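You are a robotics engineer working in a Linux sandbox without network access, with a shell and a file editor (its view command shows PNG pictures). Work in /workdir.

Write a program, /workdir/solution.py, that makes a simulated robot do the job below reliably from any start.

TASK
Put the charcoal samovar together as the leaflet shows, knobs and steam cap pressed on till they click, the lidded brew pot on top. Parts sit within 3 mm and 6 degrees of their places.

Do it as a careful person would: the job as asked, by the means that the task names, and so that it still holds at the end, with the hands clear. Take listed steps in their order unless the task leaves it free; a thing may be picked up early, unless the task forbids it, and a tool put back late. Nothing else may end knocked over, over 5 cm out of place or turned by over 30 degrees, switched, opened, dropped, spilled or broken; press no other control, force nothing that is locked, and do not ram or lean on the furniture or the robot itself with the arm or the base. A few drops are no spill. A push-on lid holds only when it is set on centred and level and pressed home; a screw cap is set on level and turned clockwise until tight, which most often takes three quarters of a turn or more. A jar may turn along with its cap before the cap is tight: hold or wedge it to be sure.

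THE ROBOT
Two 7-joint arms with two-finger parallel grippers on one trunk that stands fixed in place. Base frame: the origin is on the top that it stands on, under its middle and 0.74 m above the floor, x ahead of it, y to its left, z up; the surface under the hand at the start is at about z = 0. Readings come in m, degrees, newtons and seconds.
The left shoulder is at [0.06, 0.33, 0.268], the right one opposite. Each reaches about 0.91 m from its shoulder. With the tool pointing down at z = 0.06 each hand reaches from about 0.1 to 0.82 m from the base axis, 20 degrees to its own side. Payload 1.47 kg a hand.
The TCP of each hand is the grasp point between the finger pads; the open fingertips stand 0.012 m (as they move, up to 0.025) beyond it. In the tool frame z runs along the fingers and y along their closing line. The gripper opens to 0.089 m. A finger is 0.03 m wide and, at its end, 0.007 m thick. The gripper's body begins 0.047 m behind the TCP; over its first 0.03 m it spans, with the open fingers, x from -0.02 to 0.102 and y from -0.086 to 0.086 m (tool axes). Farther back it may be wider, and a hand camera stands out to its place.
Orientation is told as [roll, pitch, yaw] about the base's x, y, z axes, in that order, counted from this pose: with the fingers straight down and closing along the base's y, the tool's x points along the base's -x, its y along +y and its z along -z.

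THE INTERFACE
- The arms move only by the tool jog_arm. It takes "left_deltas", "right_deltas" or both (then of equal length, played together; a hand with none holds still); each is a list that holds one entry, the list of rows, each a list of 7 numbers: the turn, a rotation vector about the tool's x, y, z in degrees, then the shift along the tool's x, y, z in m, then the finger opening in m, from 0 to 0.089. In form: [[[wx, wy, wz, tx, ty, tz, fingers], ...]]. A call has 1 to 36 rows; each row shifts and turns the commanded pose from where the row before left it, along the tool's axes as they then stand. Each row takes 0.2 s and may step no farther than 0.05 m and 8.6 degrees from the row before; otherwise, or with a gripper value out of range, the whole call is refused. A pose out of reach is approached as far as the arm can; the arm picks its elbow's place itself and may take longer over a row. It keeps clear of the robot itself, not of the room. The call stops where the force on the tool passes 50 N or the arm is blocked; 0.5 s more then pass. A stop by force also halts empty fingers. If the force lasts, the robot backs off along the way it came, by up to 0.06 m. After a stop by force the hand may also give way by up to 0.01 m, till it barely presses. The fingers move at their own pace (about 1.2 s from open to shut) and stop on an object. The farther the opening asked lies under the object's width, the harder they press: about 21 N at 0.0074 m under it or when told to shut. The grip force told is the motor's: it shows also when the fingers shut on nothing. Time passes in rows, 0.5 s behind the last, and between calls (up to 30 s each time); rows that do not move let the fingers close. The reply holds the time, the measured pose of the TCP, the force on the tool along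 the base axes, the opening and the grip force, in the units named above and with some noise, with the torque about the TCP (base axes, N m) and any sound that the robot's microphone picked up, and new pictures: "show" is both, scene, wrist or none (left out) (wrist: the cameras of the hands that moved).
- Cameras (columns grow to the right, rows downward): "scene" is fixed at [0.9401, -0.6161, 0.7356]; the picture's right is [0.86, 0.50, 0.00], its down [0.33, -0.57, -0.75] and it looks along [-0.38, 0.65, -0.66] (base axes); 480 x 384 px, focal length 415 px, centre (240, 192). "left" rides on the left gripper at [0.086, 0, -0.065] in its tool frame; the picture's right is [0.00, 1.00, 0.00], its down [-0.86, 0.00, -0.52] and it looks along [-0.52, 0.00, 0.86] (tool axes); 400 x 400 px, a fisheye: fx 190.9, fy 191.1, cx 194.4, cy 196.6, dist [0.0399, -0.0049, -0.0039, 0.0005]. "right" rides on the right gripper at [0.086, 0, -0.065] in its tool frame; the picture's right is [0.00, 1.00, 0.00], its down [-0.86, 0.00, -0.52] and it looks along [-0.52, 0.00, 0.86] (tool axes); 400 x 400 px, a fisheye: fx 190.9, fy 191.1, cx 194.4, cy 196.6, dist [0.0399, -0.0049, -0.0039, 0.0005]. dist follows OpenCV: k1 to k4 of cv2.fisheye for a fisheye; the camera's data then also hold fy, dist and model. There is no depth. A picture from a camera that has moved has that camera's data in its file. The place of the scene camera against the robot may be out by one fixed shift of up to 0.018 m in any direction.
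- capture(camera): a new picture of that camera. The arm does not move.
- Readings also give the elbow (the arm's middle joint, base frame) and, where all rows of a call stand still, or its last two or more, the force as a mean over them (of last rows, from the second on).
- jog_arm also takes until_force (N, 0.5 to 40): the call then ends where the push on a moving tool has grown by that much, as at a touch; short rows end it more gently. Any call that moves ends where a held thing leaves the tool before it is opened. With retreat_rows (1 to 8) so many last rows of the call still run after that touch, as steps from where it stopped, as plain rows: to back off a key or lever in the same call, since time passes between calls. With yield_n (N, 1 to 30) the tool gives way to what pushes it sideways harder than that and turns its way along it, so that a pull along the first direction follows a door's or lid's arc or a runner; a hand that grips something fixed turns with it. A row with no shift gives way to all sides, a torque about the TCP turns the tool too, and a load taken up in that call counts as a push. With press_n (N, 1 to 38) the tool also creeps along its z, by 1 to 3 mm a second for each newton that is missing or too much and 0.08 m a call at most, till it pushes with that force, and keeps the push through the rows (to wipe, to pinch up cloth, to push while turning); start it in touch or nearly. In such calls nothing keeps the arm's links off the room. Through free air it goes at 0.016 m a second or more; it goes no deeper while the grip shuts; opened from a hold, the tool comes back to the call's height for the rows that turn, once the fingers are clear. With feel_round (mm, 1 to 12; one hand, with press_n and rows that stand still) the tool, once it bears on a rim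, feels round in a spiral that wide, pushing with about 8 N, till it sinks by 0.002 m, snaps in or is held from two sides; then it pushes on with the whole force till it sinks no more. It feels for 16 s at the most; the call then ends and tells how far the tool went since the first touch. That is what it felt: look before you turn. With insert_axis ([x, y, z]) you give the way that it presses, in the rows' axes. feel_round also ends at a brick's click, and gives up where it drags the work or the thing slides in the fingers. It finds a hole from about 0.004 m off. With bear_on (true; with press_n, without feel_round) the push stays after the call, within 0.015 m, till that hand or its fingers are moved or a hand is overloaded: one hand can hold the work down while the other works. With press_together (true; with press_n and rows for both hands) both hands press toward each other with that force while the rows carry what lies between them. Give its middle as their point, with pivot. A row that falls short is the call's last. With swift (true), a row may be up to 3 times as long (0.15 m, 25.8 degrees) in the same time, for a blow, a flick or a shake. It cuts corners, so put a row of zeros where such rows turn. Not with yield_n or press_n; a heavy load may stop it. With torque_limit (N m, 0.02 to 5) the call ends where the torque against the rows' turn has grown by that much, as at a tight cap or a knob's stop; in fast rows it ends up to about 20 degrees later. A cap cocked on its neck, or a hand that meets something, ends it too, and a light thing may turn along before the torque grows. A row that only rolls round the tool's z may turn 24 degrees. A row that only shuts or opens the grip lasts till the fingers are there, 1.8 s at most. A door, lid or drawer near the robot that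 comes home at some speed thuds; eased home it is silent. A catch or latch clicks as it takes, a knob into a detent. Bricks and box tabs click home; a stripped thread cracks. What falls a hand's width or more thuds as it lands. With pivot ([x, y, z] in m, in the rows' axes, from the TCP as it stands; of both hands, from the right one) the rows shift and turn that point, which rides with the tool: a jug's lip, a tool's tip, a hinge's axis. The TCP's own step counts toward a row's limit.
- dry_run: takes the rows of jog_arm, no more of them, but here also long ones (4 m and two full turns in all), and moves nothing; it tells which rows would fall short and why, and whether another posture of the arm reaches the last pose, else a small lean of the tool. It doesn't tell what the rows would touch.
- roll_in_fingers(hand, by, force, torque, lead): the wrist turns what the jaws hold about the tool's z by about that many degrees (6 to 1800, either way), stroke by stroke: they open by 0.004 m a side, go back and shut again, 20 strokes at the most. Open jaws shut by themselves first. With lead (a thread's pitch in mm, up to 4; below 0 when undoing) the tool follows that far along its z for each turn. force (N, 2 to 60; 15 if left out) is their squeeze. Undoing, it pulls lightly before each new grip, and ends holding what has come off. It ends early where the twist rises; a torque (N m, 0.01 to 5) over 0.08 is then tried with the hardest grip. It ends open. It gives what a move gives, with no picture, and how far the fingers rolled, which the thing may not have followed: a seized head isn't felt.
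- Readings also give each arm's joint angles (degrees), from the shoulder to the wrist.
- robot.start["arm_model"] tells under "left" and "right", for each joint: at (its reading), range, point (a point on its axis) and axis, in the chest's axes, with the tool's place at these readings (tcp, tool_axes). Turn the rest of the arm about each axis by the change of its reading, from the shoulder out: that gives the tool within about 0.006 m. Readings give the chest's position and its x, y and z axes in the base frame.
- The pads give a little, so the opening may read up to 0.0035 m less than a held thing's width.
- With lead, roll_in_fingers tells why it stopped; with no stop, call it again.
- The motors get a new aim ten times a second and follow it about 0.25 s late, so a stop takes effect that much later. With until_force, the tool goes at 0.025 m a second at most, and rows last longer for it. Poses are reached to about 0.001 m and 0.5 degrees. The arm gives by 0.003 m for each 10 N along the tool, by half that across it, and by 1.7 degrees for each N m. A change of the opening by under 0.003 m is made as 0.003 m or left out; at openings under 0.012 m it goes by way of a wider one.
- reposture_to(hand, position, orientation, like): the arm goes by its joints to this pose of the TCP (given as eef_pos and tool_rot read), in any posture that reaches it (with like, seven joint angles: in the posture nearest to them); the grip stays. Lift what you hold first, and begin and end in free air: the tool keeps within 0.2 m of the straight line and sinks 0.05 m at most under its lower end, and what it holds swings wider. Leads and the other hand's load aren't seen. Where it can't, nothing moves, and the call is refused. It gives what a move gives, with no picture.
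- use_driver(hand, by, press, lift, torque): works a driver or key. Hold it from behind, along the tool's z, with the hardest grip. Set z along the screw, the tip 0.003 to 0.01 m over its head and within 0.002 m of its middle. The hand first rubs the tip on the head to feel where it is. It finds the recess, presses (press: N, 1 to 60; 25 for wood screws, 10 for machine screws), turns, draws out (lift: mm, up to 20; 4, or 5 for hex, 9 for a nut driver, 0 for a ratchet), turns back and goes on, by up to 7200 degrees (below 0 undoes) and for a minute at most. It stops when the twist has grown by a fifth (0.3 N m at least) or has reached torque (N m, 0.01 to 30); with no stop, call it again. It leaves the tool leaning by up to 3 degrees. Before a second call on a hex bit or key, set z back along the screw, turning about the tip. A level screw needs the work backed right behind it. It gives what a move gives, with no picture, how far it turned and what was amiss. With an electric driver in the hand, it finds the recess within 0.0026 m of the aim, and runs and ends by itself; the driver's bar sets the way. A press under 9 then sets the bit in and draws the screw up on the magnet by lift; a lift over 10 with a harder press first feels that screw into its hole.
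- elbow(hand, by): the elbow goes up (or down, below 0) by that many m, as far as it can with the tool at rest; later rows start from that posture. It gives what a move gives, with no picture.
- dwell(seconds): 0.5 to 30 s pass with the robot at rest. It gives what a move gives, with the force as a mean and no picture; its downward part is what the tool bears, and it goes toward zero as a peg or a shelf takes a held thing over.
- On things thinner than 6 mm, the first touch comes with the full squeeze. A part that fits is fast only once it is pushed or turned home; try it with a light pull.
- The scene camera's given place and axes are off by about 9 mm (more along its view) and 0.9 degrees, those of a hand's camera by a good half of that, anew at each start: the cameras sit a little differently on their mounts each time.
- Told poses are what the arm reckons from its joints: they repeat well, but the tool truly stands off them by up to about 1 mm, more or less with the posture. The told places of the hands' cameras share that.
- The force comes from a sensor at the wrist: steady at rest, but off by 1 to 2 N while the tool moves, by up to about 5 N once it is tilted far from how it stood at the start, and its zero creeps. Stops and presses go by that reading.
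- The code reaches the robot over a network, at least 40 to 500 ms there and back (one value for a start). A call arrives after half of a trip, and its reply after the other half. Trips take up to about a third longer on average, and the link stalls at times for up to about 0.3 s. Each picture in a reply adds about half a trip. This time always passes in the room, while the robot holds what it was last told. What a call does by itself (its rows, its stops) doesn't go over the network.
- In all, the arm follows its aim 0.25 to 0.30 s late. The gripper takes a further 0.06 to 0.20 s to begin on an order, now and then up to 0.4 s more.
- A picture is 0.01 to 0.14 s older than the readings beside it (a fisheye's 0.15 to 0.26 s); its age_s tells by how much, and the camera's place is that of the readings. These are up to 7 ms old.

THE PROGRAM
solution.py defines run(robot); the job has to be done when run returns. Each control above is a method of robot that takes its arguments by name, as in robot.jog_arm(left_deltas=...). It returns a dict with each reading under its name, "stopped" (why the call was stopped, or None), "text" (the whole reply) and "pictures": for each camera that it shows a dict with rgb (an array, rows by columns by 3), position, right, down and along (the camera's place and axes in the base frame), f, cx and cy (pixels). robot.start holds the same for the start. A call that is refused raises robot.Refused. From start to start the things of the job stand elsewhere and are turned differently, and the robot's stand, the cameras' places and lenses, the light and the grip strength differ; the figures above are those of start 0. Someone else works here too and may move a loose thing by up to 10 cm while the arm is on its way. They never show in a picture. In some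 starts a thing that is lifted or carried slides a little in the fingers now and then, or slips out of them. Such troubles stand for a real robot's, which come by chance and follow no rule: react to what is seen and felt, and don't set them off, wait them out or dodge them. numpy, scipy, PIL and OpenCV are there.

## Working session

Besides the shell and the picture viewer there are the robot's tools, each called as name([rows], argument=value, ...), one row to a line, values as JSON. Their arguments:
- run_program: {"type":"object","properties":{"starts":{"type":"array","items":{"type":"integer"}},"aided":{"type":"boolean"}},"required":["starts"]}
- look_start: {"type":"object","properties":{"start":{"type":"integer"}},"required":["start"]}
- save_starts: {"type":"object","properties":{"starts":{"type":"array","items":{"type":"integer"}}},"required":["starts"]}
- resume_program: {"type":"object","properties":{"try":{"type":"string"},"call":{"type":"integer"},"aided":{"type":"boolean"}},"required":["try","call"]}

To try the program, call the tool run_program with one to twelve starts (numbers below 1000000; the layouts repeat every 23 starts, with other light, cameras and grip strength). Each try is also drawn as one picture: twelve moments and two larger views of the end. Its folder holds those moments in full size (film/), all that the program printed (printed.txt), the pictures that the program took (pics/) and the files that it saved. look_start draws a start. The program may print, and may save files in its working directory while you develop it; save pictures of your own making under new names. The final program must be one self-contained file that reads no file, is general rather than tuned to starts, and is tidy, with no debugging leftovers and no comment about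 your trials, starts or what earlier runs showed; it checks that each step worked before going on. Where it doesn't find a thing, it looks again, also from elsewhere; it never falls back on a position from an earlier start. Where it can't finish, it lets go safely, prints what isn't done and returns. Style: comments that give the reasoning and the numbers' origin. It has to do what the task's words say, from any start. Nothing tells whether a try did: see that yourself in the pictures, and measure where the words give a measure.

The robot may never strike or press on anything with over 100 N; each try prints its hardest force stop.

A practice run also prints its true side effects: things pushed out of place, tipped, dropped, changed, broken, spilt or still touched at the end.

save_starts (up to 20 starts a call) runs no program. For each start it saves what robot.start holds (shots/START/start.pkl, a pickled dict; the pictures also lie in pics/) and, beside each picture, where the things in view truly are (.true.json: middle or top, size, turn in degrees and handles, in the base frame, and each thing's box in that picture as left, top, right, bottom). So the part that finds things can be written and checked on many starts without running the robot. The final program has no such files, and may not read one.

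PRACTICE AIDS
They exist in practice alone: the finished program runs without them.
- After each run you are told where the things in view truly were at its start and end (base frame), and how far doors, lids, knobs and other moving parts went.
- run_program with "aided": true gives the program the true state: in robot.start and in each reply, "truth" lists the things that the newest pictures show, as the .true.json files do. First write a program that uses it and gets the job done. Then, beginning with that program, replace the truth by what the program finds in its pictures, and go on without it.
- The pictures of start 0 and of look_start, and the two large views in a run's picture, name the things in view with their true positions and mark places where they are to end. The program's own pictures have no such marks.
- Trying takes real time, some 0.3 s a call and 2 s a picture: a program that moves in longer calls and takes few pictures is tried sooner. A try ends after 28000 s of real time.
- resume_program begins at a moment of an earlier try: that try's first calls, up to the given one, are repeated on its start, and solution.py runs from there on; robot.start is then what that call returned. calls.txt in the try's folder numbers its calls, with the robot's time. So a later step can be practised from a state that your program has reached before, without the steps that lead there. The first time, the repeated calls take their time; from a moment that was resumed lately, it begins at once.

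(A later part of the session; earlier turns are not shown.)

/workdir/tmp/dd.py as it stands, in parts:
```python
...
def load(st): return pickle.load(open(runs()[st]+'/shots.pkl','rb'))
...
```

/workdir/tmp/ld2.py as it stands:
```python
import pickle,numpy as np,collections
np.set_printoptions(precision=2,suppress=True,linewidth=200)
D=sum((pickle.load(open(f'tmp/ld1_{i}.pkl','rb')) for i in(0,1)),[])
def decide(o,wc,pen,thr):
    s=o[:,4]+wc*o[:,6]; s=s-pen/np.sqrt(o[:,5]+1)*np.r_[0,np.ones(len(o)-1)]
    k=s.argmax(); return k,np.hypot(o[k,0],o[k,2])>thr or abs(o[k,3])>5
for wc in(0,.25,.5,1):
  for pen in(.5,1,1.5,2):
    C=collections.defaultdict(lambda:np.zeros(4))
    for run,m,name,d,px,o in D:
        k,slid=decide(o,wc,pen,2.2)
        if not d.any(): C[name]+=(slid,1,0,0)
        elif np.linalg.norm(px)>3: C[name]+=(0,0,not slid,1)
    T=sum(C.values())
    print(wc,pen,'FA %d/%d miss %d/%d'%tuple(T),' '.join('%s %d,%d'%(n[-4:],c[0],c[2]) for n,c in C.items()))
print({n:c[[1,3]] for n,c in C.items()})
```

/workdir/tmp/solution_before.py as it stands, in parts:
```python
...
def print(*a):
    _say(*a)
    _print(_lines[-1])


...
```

```bash
cd /workdir; cat >> tmp/ld2.py <<'EOF'
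for run,m,name,d,px,o in D:
    k,slid=decide(o,.4,1,2.2)
    if not d.any() and slid: print('FA',run,m,name,'stay',o[0,4:7],'best',o[k])
for run,m,name,d,px,o in D:
    k,slid=decide(o,.4,1,2.2)
    if d.any() and not slid and np.linalg.norm(px)>3: print('MISS',run,m,name,d,px,'stay',o[0,4:7],'best',k,o[k])
EOF
./py tmp/ld2.py | grep -E "^(FA|MISS)"
```

```text
FA 019_start25 272 ring lid stay [  0.25 485.55   0.63] best [ -2.42  -0.13   0.31   0.27   0.75 483.37   0.55  -0.38   2.41]
FA 024_start77 156 tap key stay [  0.5  263.7    0.39] best [ -2.43   0.29   1.26   1.81   0.72 269.44   0.32   0.43   0.86]
FA 025_start79 462 brew pot stay [  0.27 564.81   0.35] best [  2.28  -0.37  -0.73   0.46   0.66 543.84   0.43  -0.66  -1.59]
FA 028_start81 164 tap key stay [  0.43 501.02   0.61] best [ -0.38   0.5   -0.37   8.21   0.54 520.06   0.66   1.09  -0.39]
FA 032_start89 117 wooden grip stay [  0.24 124.87  -0.02] best [ -2.31  -0.18  -0.07  -0.1    0.74 118.79   0.09  -0.28   2.83]
FA 034_start100 421 crown stay [  0.16 369.85   0.59] best [  1.19  -0.08   3.7   -1.38   0.53 376.14   0.77  -0.09  -4.65]
FA 034_start100 424 crown stay [  0.16 369.98   0.45] best [  1.59  -0.06   4.41  -3.7    0.52 373.85   0.63  -0.08  -5.37]
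FA 034_start100 460 brew pot stay [  0.16 547.21   0.7 ] best [  0.15  -0.34   2.22   0.63   0.77 545.73   0.9   -0.54  -2.57]
FA 034_start100 463 brew pot stay [  0.15 547.27   0.71] best [  0.01  -0.49   2.37   0.61   0.76 545.73   0.87  -0.76  -2.59]
FA 021_start36 364 ring lid stay [  0.24 483.89   0.84] best [ -0.36   0.27   4.08  -0.41   0.67 488.15   0.89   0.35  -3.49]
FA 021_start36 367 ring lid stay [  0.25 483.86   0.78] best [ -0.16   0.28   3.56  -0.3    0.68 489.69   0.88   0.35  -3.25]
FA 021_start36 745 pot lid stay [  0.09 148.71   0.43] best [  2.56   0.08   1.08   0.03   0.31 175.06   0.58   0.13  -3.92]
FA 021_start36 747 pot lid stay [  0.17 147.25   0.34] best [  2.12   0.19   1.52  -0.27   0.52 175.1    0.44   0.3   -3.8 ]
FA 022_start38 518 pot lid stay [  0.35 199.16   0.47] best [  1.27  -0.39  -2.07   0.46   0.53 203.22   0.49  -0.58   0.48]
FA 022_start49 212 tap key stay [  0.3  237.37   0.14] best [ -0.56  -0.09  -0.38  -7.02   0.36 231.85   0.18  -0.23   3.12]
FA 022_start49 614 pot lid stay [  0.25 164.47  -0.13] best [  2.39   0.25  -0.72  -0.72   0.63 160.11  -0.08   0.34  -1.78]
FA 024_start70 146 tap key stay [  0.36 261.14   0.57] best [ -1.64  -0.08   4.86 -14.5    0.5  217.6    0.6   -0.3    1.25]
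FA 024_start88 70 wooden grip stay [  0.18 122.97   0.1 ] best [ -1.43   0.03   4.47  -6.38   0.61 117.7    0.12  -0.09  -2.54]
FA 024_start88 73 wooden grip stay [  0.23 121.56   0.18] best [ -1.56   0.07   4.16  -5.08   0.71 117.2    0.22  -0.02  -2.22]
FA 025_start75 208 tap key stay [  0.29 252.39   0.78] best [ -1.12   0.05   2.95   0.94   0.66 246.53   0.91   0.2   -2.11]
FA 025_start75 556 pot lid stay [  0.4  140.79   0.14] best [  5.02   0.33   5.43  -0.34   0.54 183.21   0.17   0.58 -10.99]
FA 032_start86 324 ring lid stay [  0.22 505.78   0.88] best [  1.36   0.26  -2.54   0.59   0.38 483.58   0.88   0.34   1.11]
FA 032_start86 326 ring lid stay [  0.22 505.77   0.87] best [  1.57   0.2   -2.47   0.47   0.4  486.93   0.87   0.24   0.84]
FA 032_start86 640 crown stay [  0.34 330.04   0.69] best [ -3.29   0.11   0.71   1.61   0.43 319.08   0.74   0.29   2.22]
FA 032_start91 501 pot lid stay [  0.34 156.77   0.42] best [  5.19   0.2    5.87  -1.07   0.53 201.11   0.21   0.36 -10.5 ]
FA 034_start97 217 wooden grip stay [  0.17 120.32   0.03] best [  1.27  -0.05   2.63   1.58   0.68 132.51   0.17  -0.13  -4.46]
FA 034_start97 220 wooden grip stay [  0.31 121.41   0.17] best [  2.16   0.21   2.1    2.47   0.59 135.82   0.21   0.33  -4.91]
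FA 034_start97 735 pot lid stay [  0.39 153.26  -0.28] best [  4.71   0.01   6.53  -0.84   0.53 196.69  -0.28   0.09 -10.87]
FA 034_start99 490 tap key stay [  0.5  450.01   0.53] best [ -1.67   0.34   2.85  -4.72   0.65 478.39   0.61   0.76   0.14]
MISS 019_start25 116 wooden grip [-2.94  6.77 -3.52] [ 0.17 -4.78] stay [  0.1  126.51   0.41] best 1 [  0.92   0.04   1.96   3.16   0.42 125.35   0.49   0.09  -3.24]
MISS 021_start26 189 tap key [-4.88  2.5  -5.46] [-0.09  4.5 ] stay [  0.34 273.43   0.02] best 0 [  0.     0.     0.     0.     0.34 273.43   0.02   0.     0.  ]
MISS 021_start26 227 flue [-6.6   5.46  8.45] [-0.05 -4.78] stay [  0.19 218.36   0.09] best 1 [  0.87   0.01   1.23   1.32   0.33 220.94   0.05   0.15  -2.94]
MISS 022_start28 601 pot lid [-3.31  0.57 -0.53] [-0.02  3.16] stay [  0.18 175.49   0.49] best 4 [ -1.8    0.21  -0.76  -0.16   0.59 160.85   0.62   0.36   2.88]
MISS 024_start77 334 lid knob [1.05 2.81 3.84] [-0.06 -4.29] stay [ 0.21 86.04  0.67] best 2 [ 1.64 -0.19  1.39  0.4   0.56 81.88  0.9  -0.35 -3.44]
MISS 032_start89 117 wooden grip [-3.    5.82 -5.4 ] [ 0.06 -3.13] stay [  0.35 135.41   0.19] best 1 [ -0.57  -0.1    0.68   2.12   0.49 131.19   0.16  -0.17   0.03]
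MISS 034_start98 379 lid knob [  3.72   0.45 -12.58] [ 0.02 -3.07] stay [ 0.46 87.63  0.76] best 1 [-0.86  0.17  1.96 -0.31  0.8  86.14  0.81  0.27 -1.1 ]
MISS 034_start98 550 pot lid [ 2.93  1.3  -7.31] [ 0.01 -3.3 ] stay [  0.21 103.54   0.06] best 1 [  1.75  -0.07   0.36  -0.27   0.33 136.87   0.13  -0.14  -2.33]
MISS 019_start53 474 lid knob [-4.19  6.95 -3.42] [-0.42 -2.98] stay [ 0.44 89.57  0.63] best 0 [ 0.    0.    0.    0.    0.44 89.57  0.63  0.    0.  ]
MISS 019_start53 638 pot lid [-4.51  1.31 -2.33] [0.22 4.17] stay [  0.24 170.84   0.14] best 4 [ -2.15   0.01  -0.16  -0.19   0.48 161.6    0.27   0.08   2.59]
MISS 021_start36 745 pot lid [-6.74  3.82 -0.88] [-0.04  3.87] stay [  0.28 172.77   0.41] best 0 [  0.     0.     0.     0.     0.28 172.77   0.41   0.     0.  ]
MISS 022_start38 71 wooden grip [-0.    3.46 -5.46] [ 0.06 -3.49] stay [  0.09 111.2    0.5 ] best 2 [  1.19   0.23   1.53  -2.23   0.42 122.42   0.61   0.4   -3.07]
MISS 022_start38 521 pot lid [-3.21  7.51 10.1 ] [-0.38 -5.44] stay [  0.22 169.58   0.28] best 0 [  0.     0.     0.     0.     0.22 169.58   0.28   0.     0.  ]
MISS 024_start79 389 wooden grip [-7.37  3.07  3.19] [-0.48  5.19] stay [  0.25 145.69   0.25] best 6 [ -0.76  -0.17  -1.08   4.07   0.38 147.65   0.36  -0.28   2.74]
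MISS 025_start75 253 flue [-0.5   3.92  1.55] [ 0.12 -3.76] stay [  0.25 227.03   0.45] best 1 [  1.35  -0.09   1.36   0.77   0.53 229.68   0.43  -0.43  -3.16]
MISS 028_start80 307 steam cap [-0.75  5.57 -5.34] [-0.06 -4.33] stay [ 0.3  50.19 -0.42] best 1 [ 1.17  0.06  0.45  0.09  0.56 50.4  -0.46  0.1  -1.86]
MISS 028_start80 310 steam cap [ 0.02  5.48 -7.97] [-0.04 -4.76] stay [ 0.25 50.68 -0.15] best 0 [ 0.    0.    0.    0.    0.25 50.68 -0.15  0.    0.  ]
MISS 034_start102 281 steam cap [  3.3    1.01 -11.54] [ 0.   -3.53] stay [ 0.06 47.76  0.17] best 1 [ 2.03  0.06  0.36 -0.45  0.78 48.31  0.07  0.05 -2.68]
MISS 034_start102 326 lid knob [-5.69  0.9   8.42] [0.13 4.12] stay [ 0.17 87.97  0.19] best 4 [-1.47  0.1  -1.11  0.39  0.79 87.27  0.37  0.16  2.99]
MISS 034_start99 620 steam cap [-3.81  0.84 -4.76] [0.22 3.91] stay [ 0.15 54.31 -0.  ] best 1 [-1.55  0.05 -1.53 -0.02  0.58 52.89 -0.01  0.05  3.7 ]
```

```bash
cd /workdir; cat > tmp/ld3.py <<'EOF'
import pickle,numpy as np,collections,sys
np.set_printoptions(precision=2,suppress=True,linewidth=200)
D=sum((pickle.load(open(f'tmp/ld1_{i}.pkl','rb')) for i in(0,1)),[])
def decide(o,wc,p0,p1,use=None):
    size=np.hypot(np.hypot(o[:,0],o[:,2]),o[:,3]/2)
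    s=o[:,4]+wc*o[:,6]-(p0*(size>0)+p1*size)/np.sqrt(o[:,5]+1)
    if use is not None: s[[k for k in range(len(o)) if k not in use]]=-9
    return s.argmax()
for use in (None,[0,1,2,3,4,5,6,7],[0,1,3,5,6,7],[0,1,2,3,4,6,7]):
 for wc in(0,.4):
  for p0,p1 in((.5,.1),(.5,.2),(.5,.3),(1,.1),(1,.2)):
    neg=[];pos=[]
    for run,m,name,d,px,o in D:
        k=decide(o,wc,p0,p1,use); e=o[k,[0,2,3]]-d
        (pos if d.any() else neg).append([*e,np.linalg.norm(o[k,7:9]-px)])
    neg,pos=abs(np.array(neg)),abs(np.array(pos))
    print(use,wc,p0,p1,'neg x>1.5: %d x>3: %d tw>4: %d'%((neg[:,0]>1.5).sum(),(neg[:,0]>3).sum(),(neg[:,2]>4).sum()),'| pos rms',np.sqrt((pos**2).mean(0)),'x>3: %d px>2: %d of %d'%((pos[:,0]>3).sum(),(pos[:,3]>2).sum(),len(pos)))
C=collections.defaultdict(list)
for run,m,name,d,px,o in D:
    k=decide(o,.4,.5,.2); C[name,bool(d.any())].append(o[k,[0,2,3]]-d)
    if not d.any() and (abs(o[k,0])>1.5 or abs(o[k,3])>4): print(run,m,name,o[0,4:7],o[k])
for k,v in sorted(C.items()): print(k,np.sqrt((np.array(v)**2).mean(0)))
EOF
./py tmp/ld3.py
```

```text
None 0 0.5 0.1 neg x>1.5: 42 x>3: 4 tw>4: 4 | pos rms [2.71 2.67 4.03 2.38] x>3: 146 px>2: 114 of 563
None 0 0.5 0.2 neg x>1.5: 38 x>3: 1 tw>4: 0 | pos rms [2.8  2.66 4.03 2.42] x>3: 151 px>2: 119 of 563
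None 0 0.5 0.3 neg x>1.5: 37 x>3: 0 tw>4: 0 | pos rms [2.98 2.75 4.   2.88] x>3: 163 px>2: 137 of 563
None 0 1 0.1 neg x>1.5: 41 x>3: 4 tw>4: 2 | pos rms [2.76 2.69 4.04 2.48] x>3: 146 px>2: 118 of 563
None 0 1 0.2 neg x>1.5: 38 x>3: 1 tw>4: 0 | pos rms [2.89 2.7  4.02 2.68] x>3: 156 px>2: 127 of 563
None 0.4 0.5 0.1 neg x>1.5: 43 x>3: 2 tw>4: 2 | pos rms [2.6  2.71 4.02 2.25] x>3: 138 px>2: 108 of 563
None 0.4 0.5 0.2 neg x>1.5: 38 x>3: 0 tw>4: 1 | pos rms [2.63 2.69 3.96 2.12] x>3: 141 px>2: 108 of 563
None 0.4 0.5 0.3 neg x>1.5: 35 x>3: 0 tw>4: 0 | pos rms [2.71 2.68 3.97 2.32] x>3: 148 px>2: 119 of 563
None 0.4 1 0.1 neg x>1.5: 41 x>3: 2 tw>4: 2 | pos rms [2.61 2.72 4.   2.2 ] x>3: 139 px>2: 108 of 563
None 0.4 1 0.2 neg x>1.5: 37 x>3: 0 tw>4: 1 | pos rms [2.66 2.7  3.95 2.17] x>3: 142 px>2: 111 of 563
[0, 1, 2, 3, 4, 5, 6, 7] 0 0.5 0.1 neg x>1.5: 41 x>3: 4 tw>4: 3 | pos rms [2.82 2.77 4.24 2.48] x>3: 152 px>2: 131 of 563
[0, 1, 2, 3, 4, 5, 6, 7] 0 0.5 0.2 neg x>1.5: 38 x>3: 1 tw>4: 0 | pos rms [2.88 2.77 4.23 2.54] x>3: 159 px>2: 137 of 563
[0, 1, 2, 3, 4, 5, 6, 7] 0 0.5 0.3 neg x>1.5: 37 x>3: 0 tw>4: 0 | pos rms [3.04 2.86 4.2  3.  ] x>3: 170 px>2: 153 of 563
[0, 1, 2, 3, 4, 5, 6, 7] 0 1 0.1 neg x>1.5: 40 x>3: 4 tw>4: 1 | pos rms [2.87 2.79 4.25 2.57] x>3: 153 px>2: 137 of 563
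[0, 1, 2, 3, 4, 5, 6, 7] 0 1 0.2 neg x>1.5: 38 x>3: 1 tw>4: 0 | pos rms [2.96 2.83 4.23 2.81] x>3: 164 px>2: 144 of 563
[0, 1, 2, 3, 4, 5, 6, 7] 0.4 0.5 0.1 neg x>1.5: 41 x>3: 2 tw>4: 1 | pos rms [2.67 2.82 4.2  2.31] x>3: 144 px>2: 124 of 563
[0, 1, 2, 3, 4, 5, 6, 7] 0.4 0.5 0.2 neg x>1.5: 37 x>3: 0 tw>4: 1 | pos rms [2.71 2.8  4.2  2.25] x>3: 150 px>2: 126 of 563
[0, 1, 2, 3, 4, 5, 6, 7] 0.4 0.5 0.3 neg x>1.5: 35 x>3: 0 tw>4: 0 | pos rms [2.79 2.79 4.2  2.43] x>3: 156 px>2: 135 of 563
[0, 1, 2, 3, 4, 5, 6, 7] 0.4 1 0.1 neg x>1.5: 39 x>3: 2 tw>4: 1 | pos rms [2.69 2.83 4.19 2.32] x>3: 148 px>2: 125 of 563
[0, 1, 2, 3, 4, 5, 6, 7] 0.4 1 0.2 neg x>1.5: 36 x>3: 0 tw>4: 1 | pos rms [2.75 2.81 4.19 2.3 ] x>3: 152 px>2: 130 of 563
[0, 1, 3, 5, 6, 7] 0 0.5 0.1 neg x>1.5: 36 x>3: 4 tw>4: 5 | pos rms [3.4  3.01 5.   3.64] x>3: 189 px>2: 229 of 563
[0, 1, 3, 5, 6, 7] 0 0.5 0.2 neg x>1.5: 34 x>3: 1 tw>4: 1 | pos rms [3.39 3.03 4.91 3.7 ] x>3: 194 px>2: 233 of 563
[0, 1, 3, 5, 6, 7] 0 0.5 0.3 neg x>1.5: 33 x>3: 0 tw>4: 1 | pos rms [3.39 3.18 4.78 3.92] x>3: 194 px>2: 248 of 563
[0, 1, 3, 5, 6, 7] 0 1 0.1 neg x>1.5: 36 x>3: 4 tw>4: 2 | pos rms [3.39 3.06 4.96 3.7 ] x>3: 189 px>2: 230 of 563
[0, 1, 3, 5, 6, 7] 0 1 0.2 neg x>1.5: 34 x>3: 1 tw>4: 1 | pos rms [3.39 3.16 4.83 3.95] x>3: 195 px>2: 242 of 563
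[0, 1, 3, 5, 6, 7] 0.4 0.5 0.1 neg x>1.5: 35 x>3: 2 tw>4: 2 | pos rms [3.28 3.   4.99 3.43] x>3: 180 px>2: 221 of 563
[0, 1, 3, 5, 6, 7] 0.4 0.5 0.2 neg x>1.5: 33 x>3: 0 tw>4: 2 | pos rms [3.19 3.02 4.98 3.26] x>3: 185 px>2: 220 of 563
[0, 1, 3, 5, 6, 7] 0.4 0.5 0.3 neg x>1.5: 33 x>3: 0 tw>4: 1 | pos rms [3.24 3.04 4.9  3.35] x>3: 187 px>2: 231 of 563
[0, 1, 3, 5, 6, 7] 0.4 1 0.1 neg x>1.5: 35 x>3: 2 tw>4: 2 | pos rms [3.25 3.05 4.9  3.44] x>3: 183 px>2: 222 of 563
[0, 1, 3, 5, 6, 7] 0.4 1 0.2 neg x>1.5: 33 x>3: 0 tw>4: 2 | pos rms [3.19 3.05 4.9  3.26] x>3: 186 px>2: 226 of 563
[0, 1, 2, 3, 4, 6, 7] 0 0.5 0.1 neg x>1.5: 41 x>3: 4 tw>4: 3 | pos rms [3.28 2.82 4.35 3.3 ] x>3: 181 px>2: 156 of 563
[0, 1, 2, 3, 4, 6, 7] 0 0.5 0.2 neg x>1.5: 38 x>3: 1 tw>4: 0 | pos rms [3.32 2.85 4.34 3.39] x>3: 186 px>2: 161 of 563
[0, 1, 2, 3, 4, 6, 7] 0 0.5 0.3 neg x>1.5: 37 x>3: 0 tw>4: 0 | pos rms [3.36 2.91 4.31 3.51] x>3: 193 px>2: 173 of 563
[0, 1, 2, 3, 4, 6, 7] 0 1 0.1 neg x>1.5: 40 x>3: 4 tw>4: 1 | pos rms [3.31 2.84 4.36 3.34] x>3: 181 px>2: 160 of 563
[0, 1, 2, 3, 4, 6, 7] 0 1 0.2 neg x>1.5: 38 x>3: 1 tw>4: 0 | pos rms [3.35 2.89 4.34 3.5 ] x>3: 190 px>2: 167 of 563
[0, 1, 2, 3, 4, 6, 7] 0.4 0.5 0.1 neg x>1.5: 41 x>3: 2 tw>4: 1 | pos rms [3.05 2.85 4.32 2.81] x>3: 176 px>2: 147 of 563
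[0, 1, 2, 3, 4, 6, 7] 0.4 0.5 0.2 neg x>1.5: 37 x>3: 0 tw>4: 1 | pos rms [3.11 2.85 4.31 2.93] x>3: 180 px>2: 150 of 563
[0, 1, 2, 3, 4, 6, 7] 0.4 0.5 0.3 neg x>1.5: 35 x>3: 0 tw>4: 0 | pos rms [3.16 2.85 4.3  3.05] x>3: 184 px>2: 159 of 563
[0, 1, 2, 3, 4, 6, 7] 0.4 1 0.1 neg x>1.5: 39 x>3: 2 tw>4: 1 | pos rms [3.07 2.86 4.31 2.84] x>3: 179 px>2: 147 of 563
[0, 1, 2, 3, 4, 6, 7] 0.4 1 0.2 neg x>1.5: 36 x>3: 0 tw>4: 1 | pos rms [3.16 2.86 4.29 3.04] x>3: 182 px>2: 155 of 563
019_start25 269 ring lid [  0.26 480.61   0.61] [ -2.16  -0.07  -0.31   0.17   0.76 485.6    0.62  -0.27   2.79]
019_start25 272 ring lid [  0.25 485.55   0.63] [ -2.42  -0.13   0.31   0.27   0.75 483.37   0.55  -0.38   2.41]
022_start46 230 flue [  0.43 227.29   0.54] [  1.5    0.13   0.02  -0.04   0.52 224.98   0.45   0.06  -1.58]
022_start46 272 ring lid [  0.21 480.02   0.86] [ -1.77   0.3    0.01  -0.38   0.77 478.09   0.86   0.45   2.04]
024_start77 156 tap key [  0.5  263.7    0.39] [ -2.43   0.29   1.26   1.81   0.72 269.44   0.32   0.43   0.86]
025_start79 459 brew pot [  0.25 564.83   0.29] [  2.01  -0.52  -0.57   0.45   0.67 543.87   0.3   -0.9   -1.49]
025_start79 462 brew pot [  0.27 564.81   0.35] [  2.28  -0.37  -0.73   0.46   0.66 543.84   0.43  -0.66  -1.59]
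028_start81 293 steam cap [ 0.13 53.38  0.4 ] [-2.15 -0.13 -0.08 -0.13  0.8  51.82  0.46 -0.23  2.62]
032_start89 115 wooden grip [  0.27 124.81  -0.01] [ -2.17  -0.21  -0.1   -0.05   0.74 118.74   0.05  -0.33   2.68]
032_start89 117 wooden grip [  0.24 124.87  -0.02] [ -2.31  -0.18  -0.07  -0.1    0.74 118.79   0.09  -0.28   2.83]
034_start100 424 crown [  0.16 369.98   0.45] [  1.59  -0.06   4.41  -3.7    0.52 373.85   0.63  -0.08  -5.37]
034_start95 543 crown [  0.3  380.39   0.73] [  1.55   0.39   0.05  -0.19   0.69 383.16   0.73   0.65  -1.98]
019_start53 398 steam cap [ 0.26 50.85  0.33] [-1.93  0.07  0.46  0.43  0.79 50.02  0.4   0.08  1.53]
019_start53 635 pot lid [  0.25 129.3    0.21] [  1.78   0.18  -0.03  -0.33   0.61 153.29   0.29   0.24  -1.83]
019_start53 638 pot lid [  0.28 129.21   0.23] [  1.72   0.12  -0.35  -0.     0.52 154.23   0.27   0.13  -1.5 ]
021_start36 451 steam cap [ 0.43 49.3  -0.  ] [-1.58 -0.08  0.51  0.21  0.78 48.72 -0.02 -0.12  1.03]
021_start36 704 brew pot [  0.2  530.25   0.83] [ -1.63   0.27  -0.27   0.04   0.75 533.44   0.81   0.42   2.11]
021_start36 707 brew pot [  0.22 532.51   0.8 ] [ -1.65   0.52  -0.21   0.03   0.73 532.29   0.83   0.82   2.07]
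021_start36 745 pot lid [  0.09 148.71   0.43] [  2.56   0.08   1.08   0.03   0.31 175.06   0.58   0.13  -3.92]
021_start36 747 pot lid [  0.17 147.25   0.34] [  2.12   0.19   1.52  -0.27   0.52 175.1    0.44   0.3   -3.8 ]
022_start38 305 steam cap [ 0.26 50.46  0.55] [-1.56 -0.04 -0.88  0.08  0.53 51.06  0.66 -0.08  2.77]
022_start38 483 brew pot [  0.23 519.27   0.79] [  1.55   0.27  -0.93   1.05   0.36 513.86   0.76   0.5   -0.72]
022_start49 611 pot lid [  0.28 165.98   0.08] [  1.99   0.26  -0.36  -0.82   0.62 158.82   0.12   0.4   -1.71]
022_start49 614 pot lid [  0.25 164.47  -0.13] [  2.39   0.25  -0.72  -0.72   0.63 160.11  -0.08   0.34  -1.78]
024_start70 485 crown [  0.25 362.85   0.6 ] [ -1.69   0.     0.07   0.07   0.66 351.77   0.66   0.02   1.9 ]
024_start88 642 brew pot [  0.28 496.35   0.9 ] [  1.54  -0.44  -1.16   0.91   0.35 506.15   0.9   -0.76  -0.34]
025_start75 167 wooden grip [  0.37 134.41   0.27] [ -1.58   0.02   0.85   0.81   0.65 117.85   0.3    0.13   0.8 ]
025_start87 230 tap key [  0.34 241.54   0.24] [ -1.72  -0.33   0.32  -1.26   0.66 237.01   0.28  -0.48   1.86]
025_start87 233 tap key [  0.42 232.51   0.35] [ -1.82  -0.14   0.48  -1.     0.68 235.17   0.33  -0.16   1.75]
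032_start86 326 ring lid [  0.22 505.77   0.87] [  1.57   0.2   -2.47   0.47   0.4  486.93   0.87   0.24   0.84]
032_start91 70 wooden grip [  0.3  125.98  -0.2 ] [ -1.73   0.15   0.12   0.81   0.58 115.    -0.13   0.24   1.6 ]
032_start91 72 wooden grip [  0.22 126.    -0.01] [ -1.75   0.24  -0.24   0.73   0.59 115.08  -0.02   0.38   2.02]
032_start91 153 tap key [  0.37 267.61  -0.59] [ -1.59   0.02   0.78  -0.63   0.54 265.18  -0.6    0.07   1.03]
032_start91 463 brew pot [  0.2  565.59   0.74] [  1.55   0.93   0.05   0.13   0.69 551.93   0.86   1.36  -1.72]
034_start97 220 wooden grip [  0.31 121.41   0.17] [  2.16   0.21   2.1    2.47   0.59 135.82   0.21   0.33  -4.91]
034_start99 490 tap key [  0.5  450.01   0.53] [ -1.67   0.34   2.85  -4.72   0.65 478.39   0.61   0.76   0.14]
034_start99 493 tap key [  0.51 450.24   0.2 ] [ -1.89   0.14   0.93   1.55   0.58 429.36   0.19   0.33   0.61]
038_start105 261 flue [  0.42 210.88   0.42] [ -1.9    0.17   0.95   0.09   0.54 214.19   0.44   0.25   1.03]
('brew pot', False) [0.97 0.64 0.33]
('brew pot', True) [2.18 2.53 2.61]
('crown', False) [0.94 0.95 0.72]
('crown', True) [2.61 2.29 3.49]
('flue', False) [0.78 0.45 1.08]
('flue', True) [2.9  2.44 2.92]
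('lid knob', False) [0.57 0.49 0.27]
('lid knob', True) [2.43 2.55 5.05]
('pot lid', False) [1.05 0.75 0.37]
('pot lid', True) [2.88 3.17 4.86]
('ring lid', False) [0.84 0.98 0.72]
('ring lid', True) [1.09 1.83 1.71]
('steam cap', False) [0.73 0.51 0.18]
('steam cap', True) [3.46 3.52 4.76]
('tap key', False) [0.9  0.83 1.27]
('tap key', True) [2.78 2.77 4.06]
('wooden grip', False) [0.76 0.63 0.78]
('wooden grip', True) [2.74 2.83 4.01]
```

```bash
cd /workdir; ls; wc -l src/*; cat build.sh dev.sh; ./build.sh; cp sol.py solution.py; cat src/00* src/10_geometry.py 2>/dev/null | head -200
```

```text
__pycache__
build.sh
dev.py
dev.sh
dv.py
ex.py
mb.py
pics
py
runs
shots
sol.py
solution.py
src
start0
tmp
vis.py
   268 src/10_geometry.py
    65 src/20_hand.py
   145 src/30_things.py
   319 src/40_sight.py
   247 src/45_find.py
   209 src/50_arm.py
   174 src/55_scene.py
   330 src/60_plan.py
   487 src/70_job.py
  2244 total
#!/bin/bash
cd /workdir; python3 - <<'P'
import glob
open('sol.py','w').write('\n\n'.join(open(f).read().rstrip('\n')+'\n' for f in sorted(glob.glob('src/*.py'))))
P
#!/bin/bash
cd /workdir; ./build.sh; cat sol.py tmp/harness.py > solution.py
"""Puts the charcoal samovar together in the leaflet's order: grips and tap key, flue, ring lid, steam cap and knobs,
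crown, brew pot and its lid.

Every thing has a solid model. The hand cameras find it by its colours and place it by its edges, after their mounts
have been corrected on the samovar. A planner picks the arm and the grasp; a part that is tipped over or badly placed
is first put down somewhere better. Each part is lined up by pictures, lowered till it touches, and then checked: by
sight, or by its click. Whatever goes amiss makes the program look again and repeat the step.

Lengths are in m and angles in degrees, unless a comment or the factor MM says otherwise.
"""

from collections import Counter, namedtuple
from contextlib import suppress
from copy import copy
from functools import cache, cached_property
from itertools import pairwise, product

import cv2
import numpy as np
from scipy import ndimage
from scipy.spatial import KDTree
from scipy.spatial.transform import Rotation

MM = 0.001
X, Y, Z = np.eye(3)


# ---------------------------------------------------------------- geometry

def unit(v):
    return v / np.maximum(np.linalg.norm(v, axis=-1, keepdims=True), 1e-12)


def turn(vector):
    """Rotation matrix of a rotation vector in degrees."""
    return cv2.Rodrigues(np.radians(np.asarray(vector, float)))[0]


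def turn_of(matrix):
    """Rotation vector, in degrees, of a rotation matrix."""
    return Rotation.from_matrix(matrix).as_rotvec(degrees=True)


def angle(a, b):
    return np.degrees(np.arccos(np.clip(unit(a) @ unit(b), -1, 1)))


def span(a, b):
    """The distance between points as seen from above."""
    return np.linalg.norm((a - b)[..., :2], axis=-1)


def heading(degrees):
    return turn(Z * degrees) @ X


def bearing(v):
    return np.degrees(np.arctan2(v[1], v[0]))


def swing(a, b):
    """The shortest rotation that takes direction a to direction b."""
    axis = np.cross(a, b)
    if np.linalg.norm(axis) < 1e-9:
        axis = np.cross(a, X if abs(a[0]) < 0.9 else Y)
    return turn(unit(axis) * angle(a, b))


class Pose:
    """A rigid placement: rotation R, then shift p."""

    def __init__(self, p=(0, 0, 0), R=np.eye(3)):
        self.p, self.R = np.array(p, float), np.array(R, float)

    def __matmul__(self, other):
        return Pose(self(other.p), self.R @ other.R)

    def __call__(self, points):
        return np.asarray(points, float) @ self.R.T + self.p

    @property
    def inv(self):
        return Pose(-self.p @ self.R, self.R.T)

    @property
    def axis(self):
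        return self.R[:, 2]

    def shifted(self, by):
        return Pose(self.p + by, self.R)

    def nudged(self, step, about=(0, 0, 0)):
        """Shifted by step[:3] and turned by step[3:], in the outer frame's axes, about a point of its own."""
        R = turn(step[3:]) @ self.R
        return Pose(self(about) + step[:3] - R @ about, R)


# ---------------------------------------------------------------- solid models

WOOD, BRASS, BLACK, BROWN, COPPER, WHITE, BLUE, TIN, FLOOR = range(9)


class Lathe:
    """A solid of revolution. The profile is (radius, height) in mm, counterclockwise round the material;
    a third entry changes the material from that corner on."""

    def __init__(self, material, profile, at=(0, 0, 0), axis=Z):
        self.frame = Pose(np.array(at) * MM, swing(Z, unit(np.array(axis, float))))
        self.corners = np.array([c[:2] for c in profile]) * MM
        self.materials = []
        for corner in profile[:-1]:
            material = corner[2] if len(corner) > 2 else material
            self.materials.append(material)

    def moved(self, pose):
        lathe = copy(self)
        lathe.frame = pose @ self.frame
        return lathe


class Prism:
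    """A convex quadrangle (x, z in mm) drawn out from y0 to y1, then turned by R."""

    def __init__(self, material, polygon, y0, y1, R=np.eye(3)):
        self.material = material
        self.ends = [np.array([(x, y, z) for x, z in polygon]) * MM @ R.T for y in (y0, y1)]
        along = unit(self.ends[1][0] - self.ends[0][0])
        sides = unit(np.cross(along, np.roll(self.ends[0], -1, 0) - self.ends[0]))
        sides *= np.sign(((self.ends[0] - self.ends[0].mean(0)) * sides).sum(1))[:, None]
        self.normals = np.vstack([sides, -along, along])
        self.offsets = (self.normals * np.vstack([self.ends[0], self.ends[0][0], self.ends[1][0]])).sum(1)
        near, far = self.ends
        self.faces = [(near[k - 1], near[k], far[k], far[k - 1]) for k in (1, 2, 3, 0)] + self.ends


def rod(material, radius, start, end):
    axis = np.subtract(end, start)
    length = np.linalg.norm(axis)
    return Lathe(material, [(0, 0), (radius, 0), (radius, length), (0, length)], start, axis)


def block(material, low, high):
    return Prism(material, [(low[0], low[2]), (high[0], low[2]), (high[0], high[2]), (low[0], high[2])],
                 low[1], high[1])


def spread(length, spacing, least=1):
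    """Evenly spaced fractions of a line, none at its ends."""
    n = max(least, int(length / spacing + 0.37))
    return (np.arange(n) + 0.5) / n


class Shape:
    """A union of lathes and prisms that can tell its edges from a viewpoint and be hit by rays."""

    def __init__(self, pieces, spacing=1.5):
        self.pieces, self.spacing = pieces, spacing * MM
        self.prisms = [p for p in pieces if isinstance(p, Prism)]
        cones, rims = [], []
        for lathe in pieces:
            if isinstance(lathe, Lathe):
                self._add_lathe(lathe, cones, rims)
        for prism in self.prisms:
            self._add_prism(prism, rims)
        self.origins = np.array([c[0].p for c in cones]).reshape(-1, 3)
        self.frames = np.array([c[0].R for c in cones]).reshape(-1, 3, 3)
        self.starts, self.ends, self.slopes = (np.array([c[k] for c in cones]).reshape(-1, 2) for k in (1, 2, 3))
        self.materials = np.array([c[4] for c in cones] + [p.material for p in self.prisms])
        self.rims = [np.concatenate(column) for column in zip(*rims)]
        runs = [spread(np.linalg.norm(c[2] - c[1]), self.spacing) for c in cones]
        self.limb_cone = np.repeat(np.arange(len(cones)), [len(r) for r in runs]).astype(int)
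        self.limb_run = np.concatenate(runs + [[]])

    def _add_lathe(self, lathe, cones, rims):
        steps = unit(np.diff(lathe.corners, axis=0))
        slopes = np.column_stack([steps[:, 1], -steps[:, 0]])
        for k, material in enumerate(lathe.materials):
            cones.append((lathe.frame, lathe.corners[k], lathe.corners[k + 1], slopes[k], material))
            r, z = lathe.corners[k]
            if r > 0:
                phi = 2 * np.pi * spread(2 * np.pi * r, self.spacing, 12)
                out = np.column_stack([np.cos(phi), np.sin(phi), 0 * phi]) @ lathe.frame.R.T
                axis = lathe.frame.axis
                sharp = slopes[k] @ slopes[k - 1] < 0.8 or material != lathe.materials[k - 1]
                rims.append((lathe.frame.p + r * out + z * axis, np.cross(axis, out),
                             *(s[0] * out + s[1] * axis for s in (slopes[k - 1], slopes[k])),
                             np.full(len(phi), sharp)))

    def _add_prism(self, prism, rims):
        n = len(prism.ends[0])
        for k in range(n):
            lines = [(prism.ends[0][k], prism.ends[1][k], (k - 1) % n)]
            lines += [(prism.ends[e][k], prism.ends[e][(k + 1) % n], n + e) for e in (0, 1)]
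            for a, b, other in lines:
                run = spread(np.linalg.norm(b - a), self.spacing)[:, None]
                ones = np.ones_like(run)
                rims.append((a + run * (b - a), ones * unit(b - a), ones * prism.normals[k],
                             ones * prism.normals[other], np.full(len(run), True)))

    def edges(self, eye):
```

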